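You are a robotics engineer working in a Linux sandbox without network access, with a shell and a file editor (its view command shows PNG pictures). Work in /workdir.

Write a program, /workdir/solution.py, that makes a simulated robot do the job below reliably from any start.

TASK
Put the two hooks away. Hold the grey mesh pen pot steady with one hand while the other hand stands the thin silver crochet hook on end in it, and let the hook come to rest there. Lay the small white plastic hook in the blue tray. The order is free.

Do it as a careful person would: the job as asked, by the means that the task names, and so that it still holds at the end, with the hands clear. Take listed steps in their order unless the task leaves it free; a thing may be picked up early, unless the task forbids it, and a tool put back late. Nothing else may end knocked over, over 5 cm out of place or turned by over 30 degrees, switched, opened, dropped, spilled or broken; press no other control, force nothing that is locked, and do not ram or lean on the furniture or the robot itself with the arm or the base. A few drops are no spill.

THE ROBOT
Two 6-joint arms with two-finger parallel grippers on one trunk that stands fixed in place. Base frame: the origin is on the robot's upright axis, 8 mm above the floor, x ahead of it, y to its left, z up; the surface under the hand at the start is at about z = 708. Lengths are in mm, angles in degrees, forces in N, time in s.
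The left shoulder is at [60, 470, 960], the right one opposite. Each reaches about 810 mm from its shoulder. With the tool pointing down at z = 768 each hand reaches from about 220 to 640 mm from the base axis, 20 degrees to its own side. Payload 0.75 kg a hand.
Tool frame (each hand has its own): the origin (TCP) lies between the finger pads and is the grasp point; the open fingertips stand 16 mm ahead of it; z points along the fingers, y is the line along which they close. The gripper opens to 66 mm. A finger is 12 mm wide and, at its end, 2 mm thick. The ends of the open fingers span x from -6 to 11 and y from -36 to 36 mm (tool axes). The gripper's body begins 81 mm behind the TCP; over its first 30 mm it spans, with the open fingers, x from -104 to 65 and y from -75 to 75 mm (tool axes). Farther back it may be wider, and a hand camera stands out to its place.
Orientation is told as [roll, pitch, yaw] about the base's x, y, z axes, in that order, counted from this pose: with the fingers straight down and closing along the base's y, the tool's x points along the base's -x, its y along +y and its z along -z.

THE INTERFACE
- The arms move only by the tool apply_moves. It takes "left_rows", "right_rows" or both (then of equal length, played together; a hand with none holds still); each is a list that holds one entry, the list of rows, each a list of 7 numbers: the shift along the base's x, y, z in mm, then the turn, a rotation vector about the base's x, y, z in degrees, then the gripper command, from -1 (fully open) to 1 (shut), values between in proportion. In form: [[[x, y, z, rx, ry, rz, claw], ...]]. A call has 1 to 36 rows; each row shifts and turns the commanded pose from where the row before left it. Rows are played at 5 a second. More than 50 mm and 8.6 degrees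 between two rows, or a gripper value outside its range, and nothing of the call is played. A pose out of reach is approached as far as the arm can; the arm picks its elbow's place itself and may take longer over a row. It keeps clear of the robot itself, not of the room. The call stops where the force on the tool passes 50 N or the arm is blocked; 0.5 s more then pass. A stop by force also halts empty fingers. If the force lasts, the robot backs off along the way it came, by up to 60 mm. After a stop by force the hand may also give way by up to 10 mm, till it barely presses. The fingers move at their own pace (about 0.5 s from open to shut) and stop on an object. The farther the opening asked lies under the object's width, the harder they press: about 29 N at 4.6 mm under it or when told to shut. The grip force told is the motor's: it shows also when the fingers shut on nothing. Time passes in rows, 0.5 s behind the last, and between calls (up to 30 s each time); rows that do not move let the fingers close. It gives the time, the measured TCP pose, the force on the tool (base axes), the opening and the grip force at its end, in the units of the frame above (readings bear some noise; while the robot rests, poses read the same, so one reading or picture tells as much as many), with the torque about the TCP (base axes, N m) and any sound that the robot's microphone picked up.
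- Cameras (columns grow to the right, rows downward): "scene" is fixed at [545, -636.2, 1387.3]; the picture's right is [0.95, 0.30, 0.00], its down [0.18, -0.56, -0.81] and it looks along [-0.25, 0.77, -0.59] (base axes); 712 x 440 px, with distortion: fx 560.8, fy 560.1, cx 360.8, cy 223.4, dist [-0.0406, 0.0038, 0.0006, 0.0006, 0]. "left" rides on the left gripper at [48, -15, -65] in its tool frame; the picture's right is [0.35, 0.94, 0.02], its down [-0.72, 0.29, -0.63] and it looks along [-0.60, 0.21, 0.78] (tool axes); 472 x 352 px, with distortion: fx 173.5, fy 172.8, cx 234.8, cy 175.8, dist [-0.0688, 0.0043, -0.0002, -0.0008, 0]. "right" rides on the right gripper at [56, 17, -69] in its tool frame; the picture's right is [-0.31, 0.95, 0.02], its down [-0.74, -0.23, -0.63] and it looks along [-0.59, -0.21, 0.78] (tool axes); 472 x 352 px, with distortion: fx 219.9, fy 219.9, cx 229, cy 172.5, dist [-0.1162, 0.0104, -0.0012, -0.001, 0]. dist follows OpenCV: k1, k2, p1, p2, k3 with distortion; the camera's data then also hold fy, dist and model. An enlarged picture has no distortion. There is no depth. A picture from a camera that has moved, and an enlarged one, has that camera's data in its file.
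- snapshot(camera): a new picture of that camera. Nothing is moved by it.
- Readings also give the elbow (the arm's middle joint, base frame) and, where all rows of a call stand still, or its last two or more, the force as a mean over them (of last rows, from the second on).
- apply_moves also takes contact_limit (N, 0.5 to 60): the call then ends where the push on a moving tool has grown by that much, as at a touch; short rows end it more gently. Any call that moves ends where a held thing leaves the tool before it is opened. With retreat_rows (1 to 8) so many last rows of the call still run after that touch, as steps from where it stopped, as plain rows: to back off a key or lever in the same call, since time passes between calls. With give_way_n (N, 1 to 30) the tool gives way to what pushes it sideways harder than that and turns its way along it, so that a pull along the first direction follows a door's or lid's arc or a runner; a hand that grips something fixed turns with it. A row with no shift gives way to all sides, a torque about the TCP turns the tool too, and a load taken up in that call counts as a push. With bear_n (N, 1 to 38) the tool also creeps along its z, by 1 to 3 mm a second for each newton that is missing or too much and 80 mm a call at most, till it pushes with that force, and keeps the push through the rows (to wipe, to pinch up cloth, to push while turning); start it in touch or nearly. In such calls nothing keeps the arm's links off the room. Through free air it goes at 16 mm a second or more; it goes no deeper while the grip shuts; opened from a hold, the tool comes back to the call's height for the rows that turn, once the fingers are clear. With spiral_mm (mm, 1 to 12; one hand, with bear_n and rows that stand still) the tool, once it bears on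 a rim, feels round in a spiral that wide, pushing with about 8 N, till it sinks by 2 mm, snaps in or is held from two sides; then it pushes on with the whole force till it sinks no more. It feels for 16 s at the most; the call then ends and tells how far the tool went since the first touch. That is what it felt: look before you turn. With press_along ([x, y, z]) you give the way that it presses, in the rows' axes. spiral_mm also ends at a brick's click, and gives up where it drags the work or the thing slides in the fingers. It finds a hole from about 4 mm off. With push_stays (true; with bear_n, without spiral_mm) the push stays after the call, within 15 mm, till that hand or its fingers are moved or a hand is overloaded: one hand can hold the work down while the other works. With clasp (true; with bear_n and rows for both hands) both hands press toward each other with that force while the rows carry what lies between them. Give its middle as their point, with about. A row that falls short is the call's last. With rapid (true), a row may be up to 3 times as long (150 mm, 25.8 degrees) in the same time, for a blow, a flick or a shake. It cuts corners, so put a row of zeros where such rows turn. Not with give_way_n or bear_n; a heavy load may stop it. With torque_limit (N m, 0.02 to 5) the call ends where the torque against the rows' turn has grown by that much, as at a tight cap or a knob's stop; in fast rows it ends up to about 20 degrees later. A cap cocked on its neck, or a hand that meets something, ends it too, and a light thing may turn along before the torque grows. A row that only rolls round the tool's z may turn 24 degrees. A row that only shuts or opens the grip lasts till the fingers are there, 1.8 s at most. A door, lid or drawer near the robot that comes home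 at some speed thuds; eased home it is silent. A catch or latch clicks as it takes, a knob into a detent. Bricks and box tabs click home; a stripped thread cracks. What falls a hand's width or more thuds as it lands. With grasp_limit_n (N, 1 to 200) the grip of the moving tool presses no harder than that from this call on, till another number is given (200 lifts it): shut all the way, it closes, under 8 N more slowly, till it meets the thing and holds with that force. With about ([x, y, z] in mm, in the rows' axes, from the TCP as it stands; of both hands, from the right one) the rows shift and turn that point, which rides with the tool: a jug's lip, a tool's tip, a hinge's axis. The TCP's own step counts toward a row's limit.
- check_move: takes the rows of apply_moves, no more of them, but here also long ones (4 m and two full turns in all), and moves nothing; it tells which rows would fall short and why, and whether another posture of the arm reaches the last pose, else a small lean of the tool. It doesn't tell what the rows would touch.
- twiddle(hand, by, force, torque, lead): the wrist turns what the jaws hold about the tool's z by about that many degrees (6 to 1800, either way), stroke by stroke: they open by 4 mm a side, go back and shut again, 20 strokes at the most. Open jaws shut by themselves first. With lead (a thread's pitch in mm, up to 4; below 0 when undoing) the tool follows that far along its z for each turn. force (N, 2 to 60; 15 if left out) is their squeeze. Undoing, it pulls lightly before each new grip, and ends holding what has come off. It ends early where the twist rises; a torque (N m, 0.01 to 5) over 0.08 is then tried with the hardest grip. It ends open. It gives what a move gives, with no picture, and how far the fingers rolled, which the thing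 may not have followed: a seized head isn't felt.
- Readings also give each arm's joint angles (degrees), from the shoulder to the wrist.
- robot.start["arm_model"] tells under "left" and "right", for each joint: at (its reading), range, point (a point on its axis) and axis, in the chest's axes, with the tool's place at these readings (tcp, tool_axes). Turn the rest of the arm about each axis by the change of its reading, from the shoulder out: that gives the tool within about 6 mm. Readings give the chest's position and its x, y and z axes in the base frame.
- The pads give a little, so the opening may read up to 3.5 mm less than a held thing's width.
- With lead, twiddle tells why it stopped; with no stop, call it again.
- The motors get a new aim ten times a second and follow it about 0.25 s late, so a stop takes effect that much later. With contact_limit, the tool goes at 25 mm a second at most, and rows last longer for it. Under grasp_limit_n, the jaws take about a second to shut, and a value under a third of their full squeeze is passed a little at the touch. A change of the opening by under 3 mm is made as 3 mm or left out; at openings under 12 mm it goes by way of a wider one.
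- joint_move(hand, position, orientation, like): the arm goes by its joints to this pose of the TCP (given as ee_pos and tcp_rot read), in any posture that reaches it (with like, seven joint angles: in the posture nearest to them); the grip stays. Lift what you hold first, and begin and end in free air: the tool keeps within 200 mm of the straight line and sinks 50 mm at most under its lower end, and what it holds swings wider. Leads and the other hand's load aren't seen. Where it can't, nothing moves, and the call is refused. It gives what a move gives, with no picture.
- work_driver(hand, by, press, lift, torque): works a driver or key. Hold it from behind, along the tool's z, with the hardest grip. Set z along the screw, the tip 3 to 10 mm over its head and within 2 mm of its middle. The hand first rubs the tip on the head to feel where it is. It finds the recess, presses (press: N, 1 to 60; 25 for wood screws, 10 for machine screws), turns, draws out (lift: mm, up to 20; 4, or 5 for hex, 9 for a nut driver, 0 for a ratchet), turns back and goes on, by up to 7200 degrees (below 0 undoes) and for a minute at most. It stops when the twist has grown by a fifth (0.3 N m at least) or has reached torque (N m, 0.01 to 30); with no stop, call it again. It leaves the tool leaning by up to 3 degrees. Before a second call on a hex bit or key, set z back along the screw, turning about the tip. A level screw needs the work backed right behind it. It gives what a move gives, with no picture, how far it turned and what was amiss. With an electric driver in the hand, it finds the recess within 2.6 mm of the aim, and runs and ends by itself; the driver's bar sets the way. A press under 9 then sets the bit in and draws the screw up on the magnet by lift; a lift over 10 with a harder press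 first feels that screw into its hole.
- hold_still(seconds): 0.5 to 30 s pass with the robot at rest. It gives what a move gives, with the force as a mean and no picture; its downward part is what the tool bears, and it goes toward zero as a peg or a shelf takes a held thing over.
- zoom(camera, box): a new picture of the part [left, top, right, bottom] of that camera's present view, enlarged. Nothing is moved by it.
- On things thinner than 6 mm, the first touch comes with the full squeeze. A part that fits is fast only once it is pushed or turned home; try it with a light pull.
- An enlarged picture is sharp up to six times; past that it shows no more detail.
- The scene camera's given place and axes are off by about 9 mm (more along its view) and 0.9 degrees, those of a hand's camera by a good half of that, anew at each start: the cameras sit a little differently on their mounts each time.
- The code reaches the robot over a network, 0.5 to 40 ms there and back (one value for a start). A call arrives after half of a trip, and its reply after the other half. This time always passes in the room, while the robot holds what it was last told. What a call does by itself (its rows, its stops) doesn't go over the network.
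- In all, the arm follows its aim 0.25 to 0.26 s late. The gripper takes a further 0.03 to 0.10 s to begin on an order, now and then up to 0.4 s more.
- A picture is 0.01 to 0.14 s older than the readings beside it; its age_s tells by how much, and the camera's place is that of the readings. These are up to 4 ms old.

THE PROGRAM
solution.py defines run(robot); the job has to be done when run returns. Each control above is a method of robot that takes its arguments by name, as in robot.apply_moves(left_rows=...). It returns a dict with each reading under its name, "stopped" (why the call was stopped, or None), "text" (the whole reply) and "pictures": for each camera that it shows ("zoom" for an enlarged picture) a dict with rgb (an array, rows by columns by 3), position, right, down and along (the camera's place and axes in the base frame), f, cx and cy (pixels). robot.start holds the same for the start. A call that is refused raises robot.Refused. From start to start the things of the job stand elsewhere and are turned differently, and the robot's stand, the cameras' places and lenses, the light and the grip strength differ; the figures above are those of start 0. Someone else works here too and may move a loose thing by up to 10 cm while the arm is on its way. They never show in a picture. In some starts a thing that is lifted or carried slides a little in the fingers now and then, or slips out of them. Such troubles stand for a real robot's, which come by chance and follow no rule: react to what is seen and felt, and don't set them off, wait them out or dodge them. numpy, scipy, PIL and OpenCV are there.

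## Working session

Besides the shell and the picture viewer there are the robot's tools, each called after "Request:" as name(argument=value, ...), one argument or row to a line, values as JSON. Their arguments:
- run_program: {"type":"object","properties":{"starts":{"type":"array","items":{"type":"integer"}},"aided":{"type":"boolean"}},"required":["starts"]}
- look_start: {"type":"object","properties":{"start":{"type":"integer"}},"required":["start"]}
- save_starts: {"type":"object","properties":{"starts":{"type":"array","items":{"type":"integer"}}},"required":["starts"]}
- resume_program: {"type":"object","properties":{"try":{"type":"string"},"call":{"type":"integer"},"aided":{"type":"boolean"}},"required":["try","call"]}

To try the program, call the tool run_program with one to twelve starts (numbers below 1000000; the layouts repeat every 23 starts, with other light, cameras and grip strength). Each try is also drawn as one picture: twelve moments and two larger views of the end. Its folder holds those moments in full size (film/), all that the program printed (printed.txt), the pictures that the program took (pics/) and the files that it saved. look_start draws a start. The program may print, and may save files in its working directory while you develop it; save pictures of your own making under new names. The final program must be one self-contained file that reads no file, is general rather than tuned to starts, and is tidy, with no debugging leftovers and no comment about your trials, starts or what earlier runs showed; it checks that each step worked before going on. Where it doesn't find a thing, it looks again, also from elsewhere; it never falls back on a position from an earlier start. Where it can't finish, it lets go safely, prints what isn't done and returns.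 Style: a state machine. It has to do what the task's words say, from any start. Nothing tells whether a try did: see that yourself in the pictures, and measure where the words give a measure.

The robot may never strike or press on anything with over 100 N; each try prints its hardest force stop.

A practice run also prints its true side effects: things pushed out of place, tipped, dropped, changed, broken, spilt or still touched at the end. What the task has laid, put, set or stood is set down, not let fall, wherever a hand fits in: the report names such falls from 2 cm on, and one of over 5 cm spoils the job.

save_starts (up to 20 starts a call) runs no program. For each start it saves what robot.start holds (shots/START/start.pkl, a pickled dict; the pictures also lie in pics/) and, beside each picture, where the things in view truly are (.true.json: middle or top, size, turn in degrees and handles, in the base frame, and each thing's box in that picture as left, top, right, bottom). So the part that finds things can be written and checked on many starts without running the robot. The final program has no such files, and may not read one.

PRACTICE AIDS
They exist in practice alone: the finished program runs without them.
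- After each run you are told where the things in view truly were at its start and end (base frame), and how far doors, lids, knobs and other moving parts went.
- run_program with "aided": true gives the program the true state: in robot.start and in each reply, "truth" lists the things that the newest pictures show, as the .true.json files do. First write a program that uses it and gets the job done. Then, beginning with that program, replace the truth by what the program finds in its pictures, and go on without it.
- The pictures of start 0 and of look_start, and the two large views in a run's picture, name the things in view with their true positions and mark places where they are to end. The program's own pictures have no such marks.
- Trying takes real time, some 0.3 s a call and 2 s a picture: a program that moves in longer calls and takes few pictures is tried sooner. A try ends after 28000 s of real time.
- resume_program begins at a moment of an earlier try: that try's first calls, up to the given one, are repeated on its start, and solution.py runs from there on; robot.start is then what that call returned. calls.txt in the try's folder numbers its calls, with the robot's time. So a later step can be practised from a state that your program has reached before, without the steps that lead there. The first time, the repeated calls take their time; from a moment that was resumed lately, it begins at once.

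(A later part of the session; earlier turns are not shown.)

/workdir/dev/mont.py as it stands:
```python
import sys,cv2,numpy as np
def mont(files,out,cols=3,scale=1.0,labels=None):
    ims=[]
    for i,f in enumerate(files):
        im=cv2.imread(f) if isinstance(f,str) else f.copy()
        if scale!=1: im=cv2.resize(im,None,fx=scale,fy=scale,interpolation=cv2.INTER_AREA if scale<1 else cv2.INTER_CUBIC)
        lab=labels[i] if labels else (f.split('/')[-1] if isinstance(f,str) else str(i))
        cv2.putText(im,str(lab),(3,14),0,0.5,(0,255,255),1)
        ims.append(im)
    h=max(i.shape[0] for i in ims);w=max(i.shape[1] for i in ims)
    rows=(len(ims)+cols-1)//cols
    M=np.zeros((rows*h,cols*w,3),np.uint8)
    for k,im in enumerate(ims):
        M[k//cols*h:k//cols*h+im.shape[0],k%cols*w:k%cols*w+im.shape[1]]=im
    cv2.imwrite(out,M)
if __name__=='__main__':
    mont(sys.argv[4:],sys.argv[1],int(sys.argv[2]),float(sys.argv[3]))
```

View /workdir/tmp/m1.png

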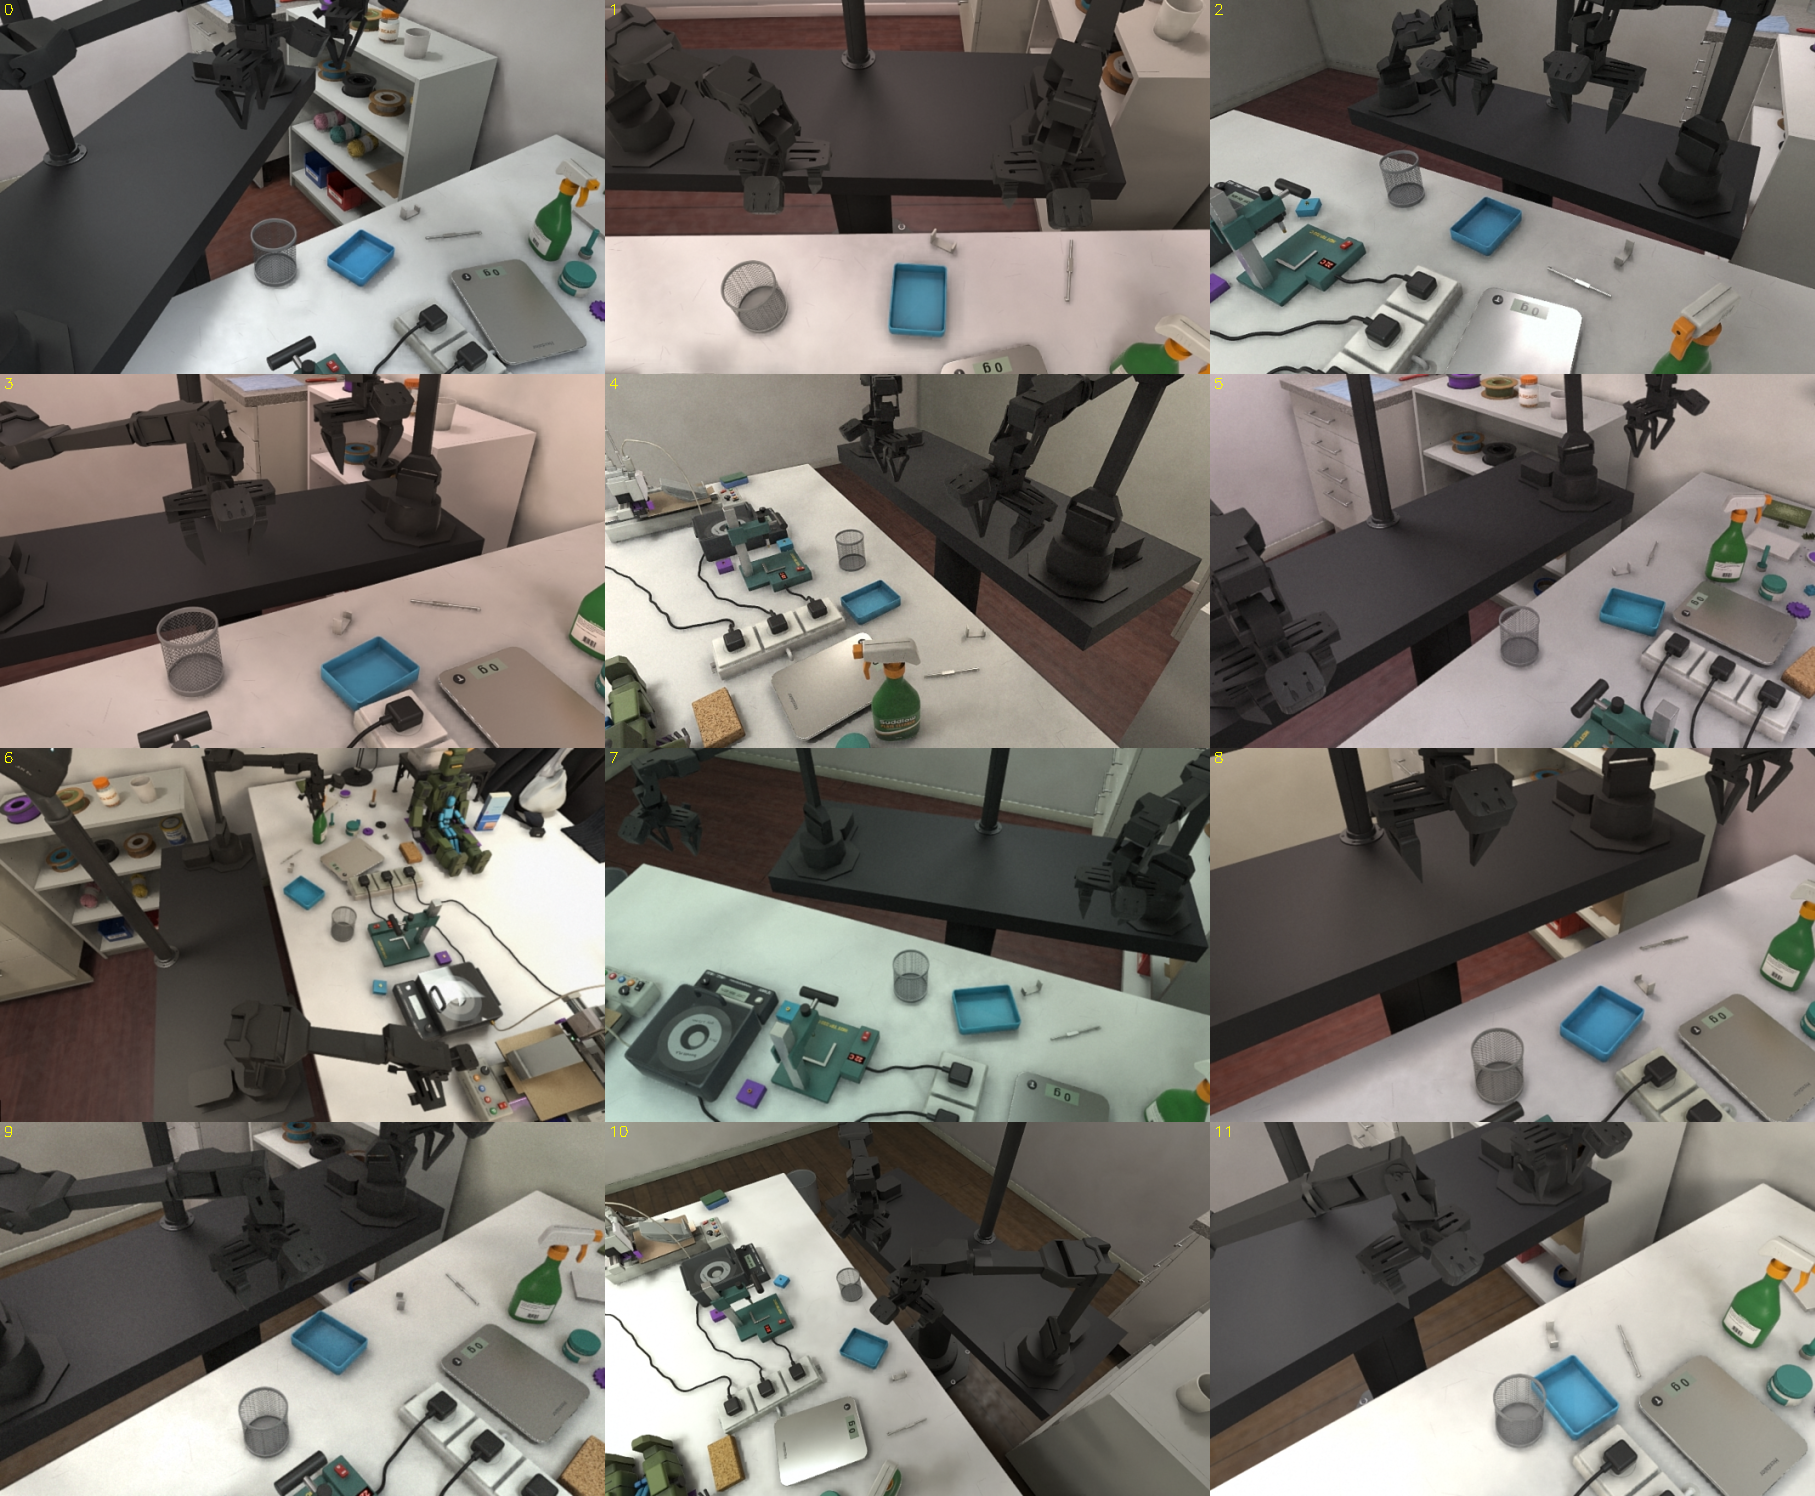

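View /workdir/tmp/m2.png

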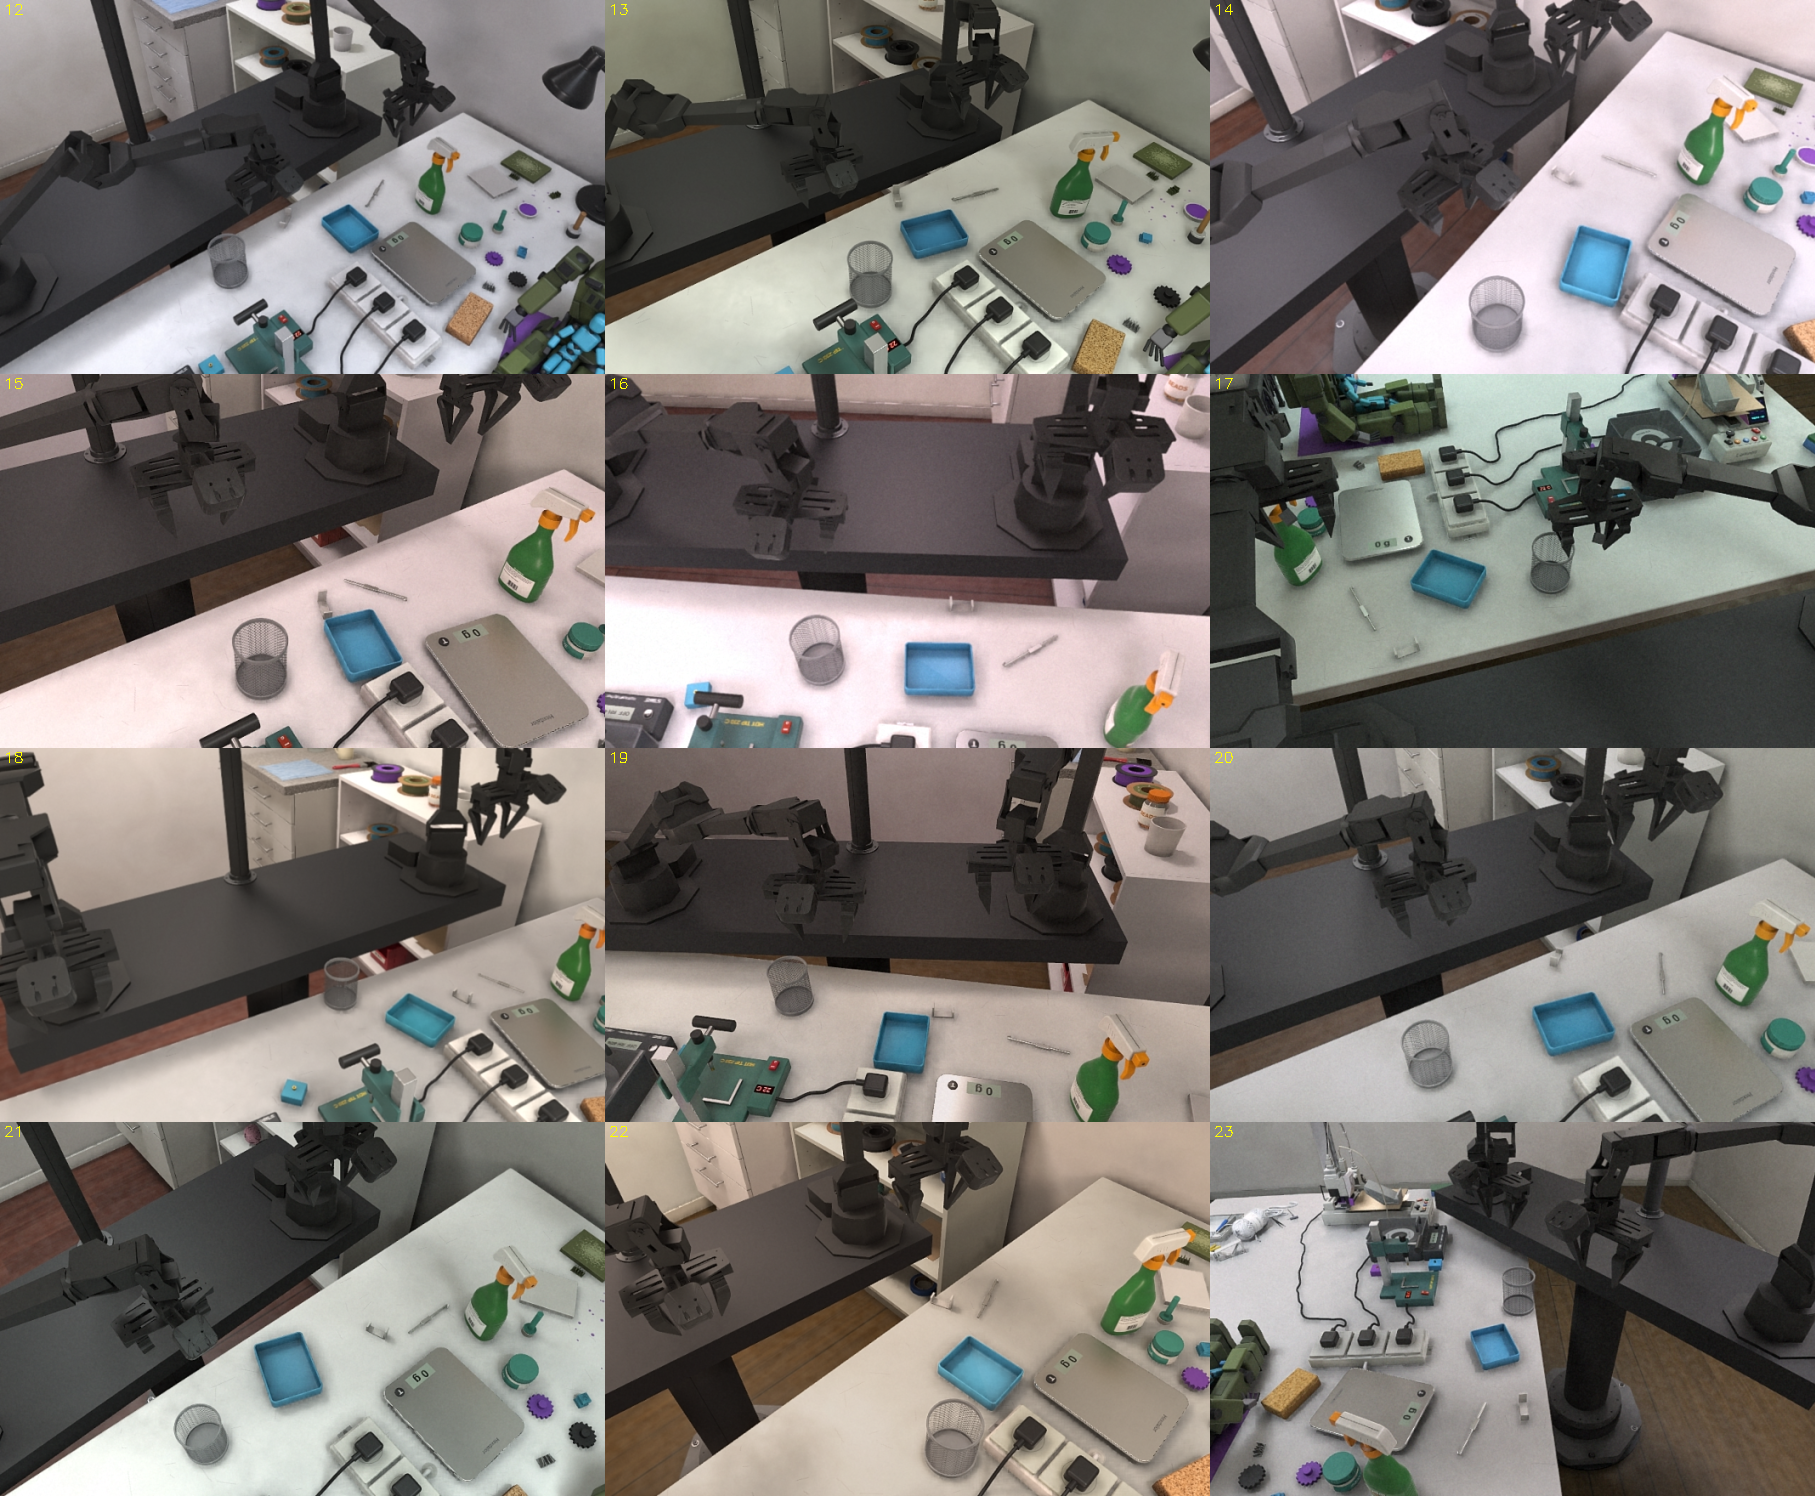

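```bash
cd /workdir; cat > solution.py <<'E'
import numpy as np, pickle, time
from scipy.spatial.transform import Rotation as Rot
R0=np.diag([-1.,1,-1])
def pose(r,h):
    return np.array(r[h+'_ee_pos'],float), Rot.from_euler('xyz',r[h+'_tcp_rot'],degrees=True).as_matrix()@R0
def run(robot):
    log=[robot.start]
    print(robot.start['truth'])
    print([m for m in dir(robot) if not m.startswith('_')])
    r=robot.snapshot(camera='scene'); log.append(r)
    print(r.keys()); print(r['text']); print(r['truth'])
    tr=r['truth']
    if isinstance(tr,dict):
        tr=tr.get('things') or tr.get('scene')
        if isinstance(tr,dict): tr=tr['things']
    for t in tr:
        if t['name'] in('pen pot','crochet hook','white printed hook','blue parts tray') and 'centre' in t:
            b=t['box']
            if isinstance(b,dict): b=b['scene']
            cx,cy=(b[0]+b[2])/2,(b[1]+b[3])/2
            z=robot.zoom(camera='scene',box=[int(cx-60),int(cy-50),int(cx+60),int(cy+50)]); log.append(z)
            print(z['text']); print({k:(v if k!='rgb' else v.shape) for k,v in z['pictures']['zoom'].items()})
    r=robot.apply_moves(left_rows=[[[0,0,-10,0,0,0,1]]*4]); log.append(r)
    print(r['text']); print(r['pictures'].keys())
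    r=robot.zoom(camera='left',box=[0,0,472,352]); log.append(r)
    print(r['text']); print({k:(v if k!='rgb' else v.shape) for k,v in r['pictures']['zoom'].items()})
    r=robot.zoom(camera='left',box=[176,100,296,220]); log.append(r)
    print(r['text']); print({k:(v if k!='rgb' else v.shape) for k,v in r['pictures']['zoom'].items()})
    r=robot.apply_moves(left_rows=[[[0,0,0,0,0,0,-1]]]); log.append(r)
    print(r['text'])
    r=robot.zoom(camera='left',box=[116,60,356,240]); log.append(r)
    print(r['text']); print({k:(v if k!='rgb' else v.shape) for k,v in r['pictures']['zoom'].items()})
    r=robot.check_move(left_rows=[[[100,0,0,0,0,0,-1]]*5]); print(r)
    r=robot.hold_still(seconds=1); print(r)
    pickle.dump(log,open('log.pkl','wb'))
E
```

```text
(no output)
```

Request:
run_program(
  starts=[1],
  aided=true,
)

```text
start 1: the program crashed; ended at 0 s after 1 calls; force stops 0; side effects: none; picture: runs/003_start1/film.png
truly, at the start (base frame, mm): pen pot middle [465.0, -125.0, 857.0], turned -134.0 degrees; crochet hook middle [370.0, 457.0, 806.0], turned -132.0 degrees; pot top [465.0, -125.0, 807.0], turned -134.0 degrees; white printed hook middle [319.0, 211.0, 819.0], turned 62.0 degrees; blue parts tray top [442.0, 162.0, 806.0], turned -93.0 degrees; blue parts tray middle [442.0, 162.0, 817.0], turned -3.0 degrees; kitchen scale tare button middle [579.0, 232.0, 823.0], slid to -0.0 (shut 0.0, open 2.0); plate cleaner bottle middle [587.0, 540.0, 922.0], turned -135.0 degrees; plate cleaner bottle trigger middle [610.0, 563.0, 993.0], turned to -0.0 degrees (shut 0.0, open 20.0); press heater switch middle [625.0, -82.0, 838.0], turned to -12.0 degrees (shut -12.0, open 12.0); kitchen scale middle [654.0, 310.0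, 812.0], turned -77.0 degrees; press cord middle [654.0, 17.0, 824.0]; press handle middle [699.0, -164.0, 954.0], slid to -0.0 (shut 0.0, open 47.0); press plug middle [641.0, 125.0, 847.0], turned 2.0 degrees; insert press middle [688.0, -143.0, 916.0], turned 2.0 degrees; brass insert middle [624.0, -272.0, 826.0], slid to 0.0 (shut 0.0, open 6.0)
truly, at the end (base frame, mm): pen pot middle [465.0, -125.0, 857.0], turned -134.0 degrees; crochet hook middle [370.0, 457.0, 806.0], turned -132.0 degrees; pot top [465.0, -125.0, 807.0], turned -134.0 degrees; white printed hook middle [319.0, 211.0, 819.0], turned 62.0 degrees; blue parts tray top [442.0, 162.0, 806.0], turned -93.0 degrees; blue parts tray middle [442.0, 162.0, 817.0], turned -3.0 degrees; kitchen scale tare button middle [579.0, 232.0, 823.0], slid to -0.0 (shut 0.0, open 2.0); plate cleaner bottle middle [587.0, 540.0, 922.0], turned -135.0 degrees; plate cleaner bottle trigger middle [610.0, 563.0, 993.0], turned to -0.0 degrees (shut 0.0, open 20.0); press heater switch middle [625.0, -82.0, 838.0], turned to -12.0 degrees (shut -12.0, open 12.0); kitchen scale middle [654.0, 310.0, 812.0], turned -77.0 degrees; press cord middle [654.0, 17.0, 824.0]; press handle middle [699.0, -164.0, 954.0], slid to -0.0 (shut 0.0, open 47.0); press plug middle [641.0, 125.0, 847.0], turned 2.0 degrees; insert press middle [688.0, -143.0, 916.0], turned 2.0 degrees; brass insert middle [624.0, -272.0, 826.0], slid to 0.0 (shut 0.0, open 6.0)
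truly, parts that move: kitchen scale tare button slides from 0 (shut) to 2 (open) mm: -0 at the start, -0 to -0 on the way, -0 at the end; plate cleaner bottle trigger turns from 0 (shut) to 20 (open) degrees: -0 at the start, -0 to -0 on the way, -0 at the end; press heater switch turns from -12 (shut) to 12 (open) degrees: -12 at the start, -12 to -12 on the way, -12 at the end; press handle slides from 0 (shut) to 47 (open) mm: -0 at the start, -0 to -0 on the way, -0 at the end; brass insert slides from 0 (shut) to 6 (open) mm: 0 at the start, 0 to 0 on the way, 0 at the end
 -125.0, 807.0], 'size': [62.0, 62.0], 'yaw': -134.0}, {'name': 'white printed hook', 'centre': [319.0, 211.0, 819.0], 'size': [50.0, 18.0, 34.0], 'yaw': 62.0, 'tilt': 0, 'foot_top_z': [803.0, 836.0]}, {'name': 'blue parts tray', 'top': [442.0, 162.0, 806.0], 'size': [87.0, 117.0], 'yaw': -93.0}, {'name': 'blue parts tray', 'centre': [442.0, 162.0, 817.0], 'size': [131.0, 101.0, 28.0], 'yaw': -3.0, 'tilt': 0, 'foot_top_z': [803.0, 831.0]}, {'name': 'kitchen scale tare button', 'centre': [579.0, 232.0, 823.0], 'handles': [[579.0, 232.0, 824.0]], 'moves': 'slides', 'axis': [0.0, 0.0, -1.0], 'now': -0.0, 'shut_open': [0.0, 2.0]}, {'name': 'plate cleaner bottle', 'centre': [587.0, 540.0, 922.0], 'size': [105.0, 55.0, 238.0], 'yaw': -135.0, 'tilt': 0, 'foot_top_z': [803.0, 1041.0]}, {'name': 'plate cleaner bottle trigger', 'centre': [610.0, 563.0, 993.0], 'handles': [[615.0, 568.0, 988.0]], 'moves': 'turns', 'axis': [-0.7, 0.71, 0.0], 'pivot': [607.0, 560.0, 1018.0], 'now': -0.0, 'shut_open': [0.0, 20.0]}, {'name': 'press heater switch', 'centre': [625.0, -82.0, 838.0], 'handles': [[624.0, -82.0, 841.0]], 'moves': 'turns', 'axis': [-0.04, 1.0, 0.0], 'pivot': [625.0, -82.0, 836.0], 'now': -12.0, 'shut_open':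 [-12.0, 12.0]}, {'name': 'kitchen scale', 'centre': [654.0, 310.0, 812.0], 'size': [180.0, 233.0, 19.0], 'yaw': -77.0, 'tilt': 0, 'foot_top_z': [803.0, 822.0]}, {'name': 'press cord', 'centre': [654.0, 17.0, 824.0], 'corners': [[642.0, 94.0, 859.0], [642.0, 94.0, 859.0], [680.0, -60.0, 817.0], [680.0, -60.0, 817.0]], 'top_z': 859.0}, {'name': 'press handle', 'centre': [699.0, -164.0, 954.0], 'handles': [[637.0, -166.0, 957.0]], 'moves': 'slides', 'axis': [0.0, 0.0, -1.0], 'now': -0.0, 'shut_open': [0.0, 47.0]}, {'name': 'press plug', 'centre': [641.0, 125.0, 847.0], 'size': [38.0, 42.0, 46.0], 'yaw': 2.0, 'tilt': 0, 'foot_top_z': [824.0, 870.0]}, {'name': 'insert press', 'centre': [688.0, -143.0, 916.0], 'size': [169.0, 169.0, 227.0], 'yaw': 2.0, 'tilt': 0, 'foot_top_z': [803.0, 1030.0]}, {'name': 'brass insert', 'centre': [624.0, -272.0, 826.0], 'moves': 'slides', 'axis': [0.0, 0.0, -1.0], 'now': 0.0, 'shut_open': [0.0, 6.0]}]
Traceback (most recent call last):
  File "solution.py", line 18, in run
    b=t['box']
      ~^^^^^^^
KeyError: 'box'
```

```bash
cd /workdir; cat > solution.py <<'E'
import numpy as np, pickle, time
def proj(p,X):
    d=np.array(X)-p['position']; z=d@p['along']
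    return p['cx']+p['f']*(d@p['right'])/z, p['cy']+p['f']*(d@p['down'])/z
def run(robot):
    log=[robot.start]
    r=robot.snapshot(camera='scene'); log.append(r)
    for t in r['truth']:
        if t['name'] in('pen pot','crochet hook','white printed hook','blue parts tray') and 'centre' in t:
            cx,cy=proj(r['pictures']['scene'],t['centre'])
            z=robot.zoom(camera='scene',box=[int(cx-60),int(cy-50),int(cx+60),int(cy+50)]); log.append(z)
    log.append(robot.zoom(camera='scene',box=[0,0,712,440]))
    log.append(robot.zoom(camera='scene',box=[356,220,712,440]))
    r=robot.apply_moves(left_rows=[[[0,25,-25,0,0,0,-1]]*5]); log.append(r)
    r=robot.zoom(camera='left',box=[0,0,472,352]); log.append(r)
    r=robot.zoom(camera='left',box=[116,0,356,240]); log.append(r)
    r=robot.apply_moves(left_rows=[[[0,0,0,0,0,0,1]]]); log.append(r)
    r=robot.zoom(camera='left',box=[176,100,296,220]); log.append(r)
    r=robot.check_move(left_rows=[[[100,0,0,0,0,0,-1]]*5]); log.append(r)
    r=robot.hold_still(seconds=1); log.append(r)
    pickle.dump(log,open('log.pkl','wb'))
E
```

```text
(no output)
```

Request:
run_program(
  starts=[1],
  aided=true,
)

```text
start 1: the program ran to its end; ended at 5 s after 14 calls; force stops 0; side effects: none; picture: runs/004_start1/film.png
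truly, at the start (base frame, mm): pen pot middle [465.0, -125.0, 857.0], turned -134.0 degrees; crochet hook middle [370.0, 457.0, 806.0], turned -132.0 degrees; pot top [465.0, -125.0, 807.0], turned -134.0 degrees; white printed hook middle [319.0, 211.0, 819.0], turned 62.0 degrees; blue parts tray top [442.0, 162.0, 806.0], turned -93.0 degrees; blue parts tray middle [442.0, 162.0, 817.0], turned -3.0 degrees; kitchen scale tare button middle [579.0, 232.0, 823.0], slid to -0.0 (shut 0.0, open 2.0); plate cleaner bottle middle [587.0, 540.0, 922.0], turned -135.0 degrees; plate cleaner bottle trigger middle [610.0, 563.0, 993.0], turned to -0.0 degrees (shut 0.0, open 20.0); press heater switch middle [625.0, -82.0, 838.0], turned to -12.0 degrees (shut -12.0, open 12.0); kitchen scale middle [654.0, 310.0, 812.0], turned -77.0 degrees; press cord middle [654.0, 17.0, 824.0]; press handle middle [699.0, -164.0, 954.0], slid to -0.0 (shut 0.0, open 47.0); press plug middle [641.0, 125.0, 847.0], turned 2.0 degrees; insert press middle [688.0, -143.0, 916.0], turned 2.0 degrees; brass insert middle [624.0, -272.0, 826.0], slid to 0.0 (shut 0.0, open 6.0)
truly, at the end (base frame, mm): pen pot middle [465.0, -125.0, 857.0], turned -134.0 degrees; crochet hook middle [370.0, 457.0, 806.0], turned -132.0 degrees; pot top [465.0, -125.0, 807.0], turned -134.0 degrees; white printed hook middle [319.0, 211.0, 819.0], turned 62.0 degrees; blue parts tray top [442.0, 162.0, 806.0], turned -93.0 degrees; plate cleaner bottle middle [587.0, 540.0, 922.0], turned -135.0 degrees; plate cleaner bottle trigger middle [610.0, 563.0, 993.0], turned to -0.0 degrees (shut 0.0, open 20.0); kitchen scale tare button middle [579.0, 232.0, 823.0], slid to -0.0 (shut 0.0, open 2.0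); blue parts tray middle [442.0, 162.0, 817.0], turned -3.0 degrees; kitchen scale middle [654.0, 310.0, 812.0], turned -77.0 degrees; press heater switch middle [625.0, -82.0, 838.0], turned to -12.0 degrees (shut -12.0, open 12.0); lid middle [716.0, 483.0, 844.0], turned -48.0 degrees; bed glue pot middle [716.0, 483.0, 824.0], turned -48.0 degrees; white printed plaque middle [586.0, 721.0, 809.0], turned -31.0 degrees; press cord middle [654.0, 17.0, 824.0]; press handle middle [699.0, -164.0, 954.0], slid to -0.0 (shut 0.0, open 47.0)
truly, parts that move: kitchen scale tare button slides from 0 (shut) to 2 (open) mm: -0 at the start, -0 to -0 on the way, -0 at the end; plate cleaner bottle trigger turns from 0 (shut) to 20 (open) degrees: -0 at the start, -0 to -0 on the way, -0 at the end; press heater switch turns from -12 (shut) to 12 (open) degrees: -12 at the start, -12 to -12 on the way, -12 at the end; press handle slides from 0 (shut) to 47 (open) mm: -0 at the start, -0 to -0 on the way, -0 at the end; brass insert slides from 0 (shut) to 6 (open) mm: 0 at the start, 0 to 0 on the way, 0 at the end
```

```bash
cd /workdir; d=$(ls -d runs/* | tail -1); ls $d $d/pics; cat $d/calls.txt; python3 -c "
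import pickle
L=pickle.load(open('$d/log.pkl','rb'))
for i,r in enumerate(L[1:]):
    print(i+1,[k for k in r.keys() if not k.startswith('right')], {c:(p['rgb'].shape,p['f'],p['cx'],p['cy'],p.get('fy'),p.get('dist') is not None) for c,p in r.get('pictures',{}).items()})
for i in (2,8,11,13,14): print(L[i]['text']); print()
"
```

```text
runs/004_start1:
calls.txt
film
film.png
log.pkl
pics
printed.txt
solution.py

runs/004_start1/pics:
000_left.json
000_left.png
000_right.json
000_right.png
000_scene.json
000_scene.png
001_scene.json
001_scene.png
002_zoom.json
002_zoom.png
003_zoom.json
003_zoom.png
004_zoom.json
004_zoom.png
005_zoom.json
005_zoom.png
006_zoom.json
006_zoom.png
007_zoom.json
007_zoom.png
009_zoom.json
009_zoom.png
010_zoom.json
010_zoom.png
012_zoom.json
012_zoom.png
1 0.0 s snapshot
2 0.1 s zoom
3 0.1 s zoom
4 0.1 s zoom
5 0.2 s zoom
6 0.2 s zoom
7 0.2 s zoom
8 1.8 s apply_moves
9 1.8 s zoom
10 1.9 s zoom
11 3.0 s apply_moves
12 3.0 s zoom
13 3.1 s check_move
14 4.6 s hold_still
1 ['stopped', 'text', 'taken', 'truth', 'pictures'] {'scene': ((440, 712, 3), 583.6, 359.6, 233.2, 585.7, True)}
2 ['stopped', 'text', '4.33 times; it has an f, cx and cy of its own', 'truth', 'pictures'] {'zoom': ((443, 712, 3), 2527.8, 1175.0, -332.7, None, False)}
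3 ['stopped', 'text', '4.38 times; it has an f, cx and cy of its own', 'truth', 'pictures'] {'zoom': ((443, 712, 3), 2553.8, -475.4, -169.4, None, False)}
4 ['stopped', 'text', '4.43 times; it has an f, cx and cy of its own', 'truth', 'pictures'] {'zoom': ((443, 712, 3), 2584.9, 189.8, -25.5, None, False)}
5 ['stopped', 'text', '4.40 times; it has an f, cx and cy of its own', 'truth', 'pictures'] {'zoom': ((443, 712, 3), 2569.3, 323.6, -328.6, None, False)}
6 ['stopped', 'text', '0.97 times; it has an f, cx and cy of its own', 'truth', 'pictures'] {'zoom': ((443, 712, 3), 567.2, 360.8, 233.1, None, False)}
7 ['stopped', 'text', '1.96 times; it has an f, cx and cy of its own', 'truth', 'pictures'] {'zoom': ((443, 712, 3), 1141.7, 7.2, 28.5, None, False)}
8 ['stopped', 'text', 'time', 'left_ee_pos', 'left_tcp_rot', 'left_force', 'left_torque', 'left_finger_gap', 'left_gripper_force', 'left_joint angles', 'left_elbow', "left joints allow a turn about the tool's z of", 'chest position', 'chest axes', 'truth', 'pictures'] {}
9 ['stopped', 'text', '0.89 times; it has an f, cx and cy of its own', 'truth', 'pictures'] {'zoom': ((351, 472, 3), 134.5, 226.4, 175.7, None, False)}
10 ['stopped', 'text', '1.31 times; it has an f, cx and cy of its own', 'truth', 'pictures'] {'zoom': ((351, 472, 3), 197.6, 219.1, 258.1, None, False)}
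11 ['stopped', 'text', 'time', 'left_ee_pos', 'left_tcp_rot', 'left_force', 'left_mean force', 'left_torque', 'left_finger_gap', 'left_gripper_force', 'left_joint angles', 'left_elbow', "left joints allow a turn about the tool's z of", 'chest position', 'chest axes', 'truth', 'pictures'] {}
12 ['stopped', 'text', '2.79 times; it has an f, cx and cy of its own', 'truth', 'pictures'] {'zoom': ((351, 472, 3), 419.8, 201.1, 221.8, None, False)}
13 ['stopped', 'text', 'left hand would fall short', 'truth', 'pictures'] {}
14 ['stopped', 'text', 'time', 'left_ee_pos', 'left_tcp_rot', 'left_force', 'left_mean force', 'left_torque', 'left_finger_gap', 'left_gripper_force', 'left_joint angles', 'left_elbow', 'chest position', 'chest axes', 'truth', 'pictures'] {}
4.33 times; it has an f, cx and cy of its own

time: 1.8
left_ee_pos: [387.3, 451.7, 944.3]
left_tcp_rot: [-0.1, -0.1, -0.1]
left_force: [2.5, -1.4, 6.7]
left_torque: [0.06, 0.38, -0.03]
left_finger_gap: 65.9
left_gripper_force: 0.2
left_joint angles: [3.1, -1.5, 0.0, 114.6, 0.2, 66.9, 2.9]
left_elbow: [111.9, 466.8, 1261.2]
right_ee_pos: [351.9, -45.7, 1027.7]
right_tcp_rot: [-1.0, 0.4, 0.0]
right_force: [-8.0, -12.1, -7.3]
right_torque: [0.39, -0.12, 0.04]
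right_finger_gap: 65.9
right_gripper_force: 0.0
right_joint angles: [55.6, 36.0, 0.0, 42.5, -0.2, 102.5, 55.4]
right_elbow: [187.0, -284.9, 1167.9]
left joints allow a turn about the tool's z of: [170.0, -170.0]
chest position: [0.0, -0.0, 959.9]
chest axes: [[1.0, 0.0, 0.0], [0.0, 1.0, 0.0], [0.0, 0.0, 1.0]]

time: 3.0
left_ee_pos: [387.3, 452.2, 942.3]
left_tcp_rot: [-0.2, 0.0, -0.2]
left_force: [0.9, -1.6, 3.9]
left_mean force: [0.89, -1.23, 5.02]
left_torque: [0.02, 0.04, 0.03]
left_finger_gap: 0.0
left_gripper_force: 26.3
left_joint angles: [3.0, -1.3, 0.0, 114.7, 0.2, 66.6, 2.7]
left_elbow: [112.7, 466.9, 1261.0]
right_ee_pos: [351.9, -45.7, 1027.7]
right_tcp_rot: [-1.0, 0.4, 0.0]
right_force: [-8.2, -12.9, -7.2]
right_mean force: [-8.25, -12.61, -7.6]
right_torque: [0.36, -0.13, 0.04]
right_finger_gap: 65.9
right_gripper_force: 0.0
right_joint angles: [55.6, 36.0, 0.0, 42.5, -0.2, 102.5, 55.4]
right_elbow: [187.0, -284.9, 1167.9]
left joints allow a turn about the tool's z of: [170.0, -170.0]
chest position: [0.0, -0.0, 959.9]
chest axes: [[1.0, 0.0, 0.0], [0.0, 1.0, 0.0], [0.0, 0.0, 1.0]]

left hand would fall short: row 3, 4, 5 (row 3: the arm is stretched; short by 45.0 mm and 0.0 degrees; no clear posture reaches the last pose from here)

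time: 4.6
left_ee_pos: [387.3, 452.2, 942.3]
left_tcp_rot: [-0.2, 0.0, -0.2]
left_force: [0.4, -1.1, 5.2]
left_mean force: [1.0, -0.99, 4.96]
left_torque: [-0.01, 0.04, 0.03]
left_finger_gap: 0.0
left_gripper_force: 25.8
left_joint angles: [3.0, -1.3, 0.0, 114.7, 0.2, 66.6, 2.7]
left_elbow: [112.7, 466.9, 1261.0]
right_ee_pos: [351.9, -45.7, 1027.7]
right_tcp_rot: [-1.0, 0.4, 0.0]
right_force: [-7.4, -12.2, -7.1]
right_mean force: [-7.98, -12.36, -7.15]
right_torque: [0.34, -0.13, 0.04]
right_finger_gap: 65.9
right_gripper_force: 0.0
right_joint angles: [55.6, 36.0, 0.0, 42.5, -0.2, 102.5, 55.4]
right_elbow: [187.0, -284.9, 1167.9]
chest position: [0.0, -0.0, 959.9]
chest axes: [[1.0, 0.0, 0.0], [0.0, 1.0, 0.0], [0.0, 0.0, 1.0]]
```

```bash
cd /workdir; d=runs/004_start1/pics; python3 dev/mont.py tmp/m.png 2 1 $d/002_zoom.png $d/003_zoom.png $d/004_zoom.png $d/005_zoom.png; python3 dev/mont.py tmp/m2.png 2 1.3 $d/000_left.png $d/009_zoom.png $d/010_zoom.png $d/012_zoom.png
```

```text
(no output)
```

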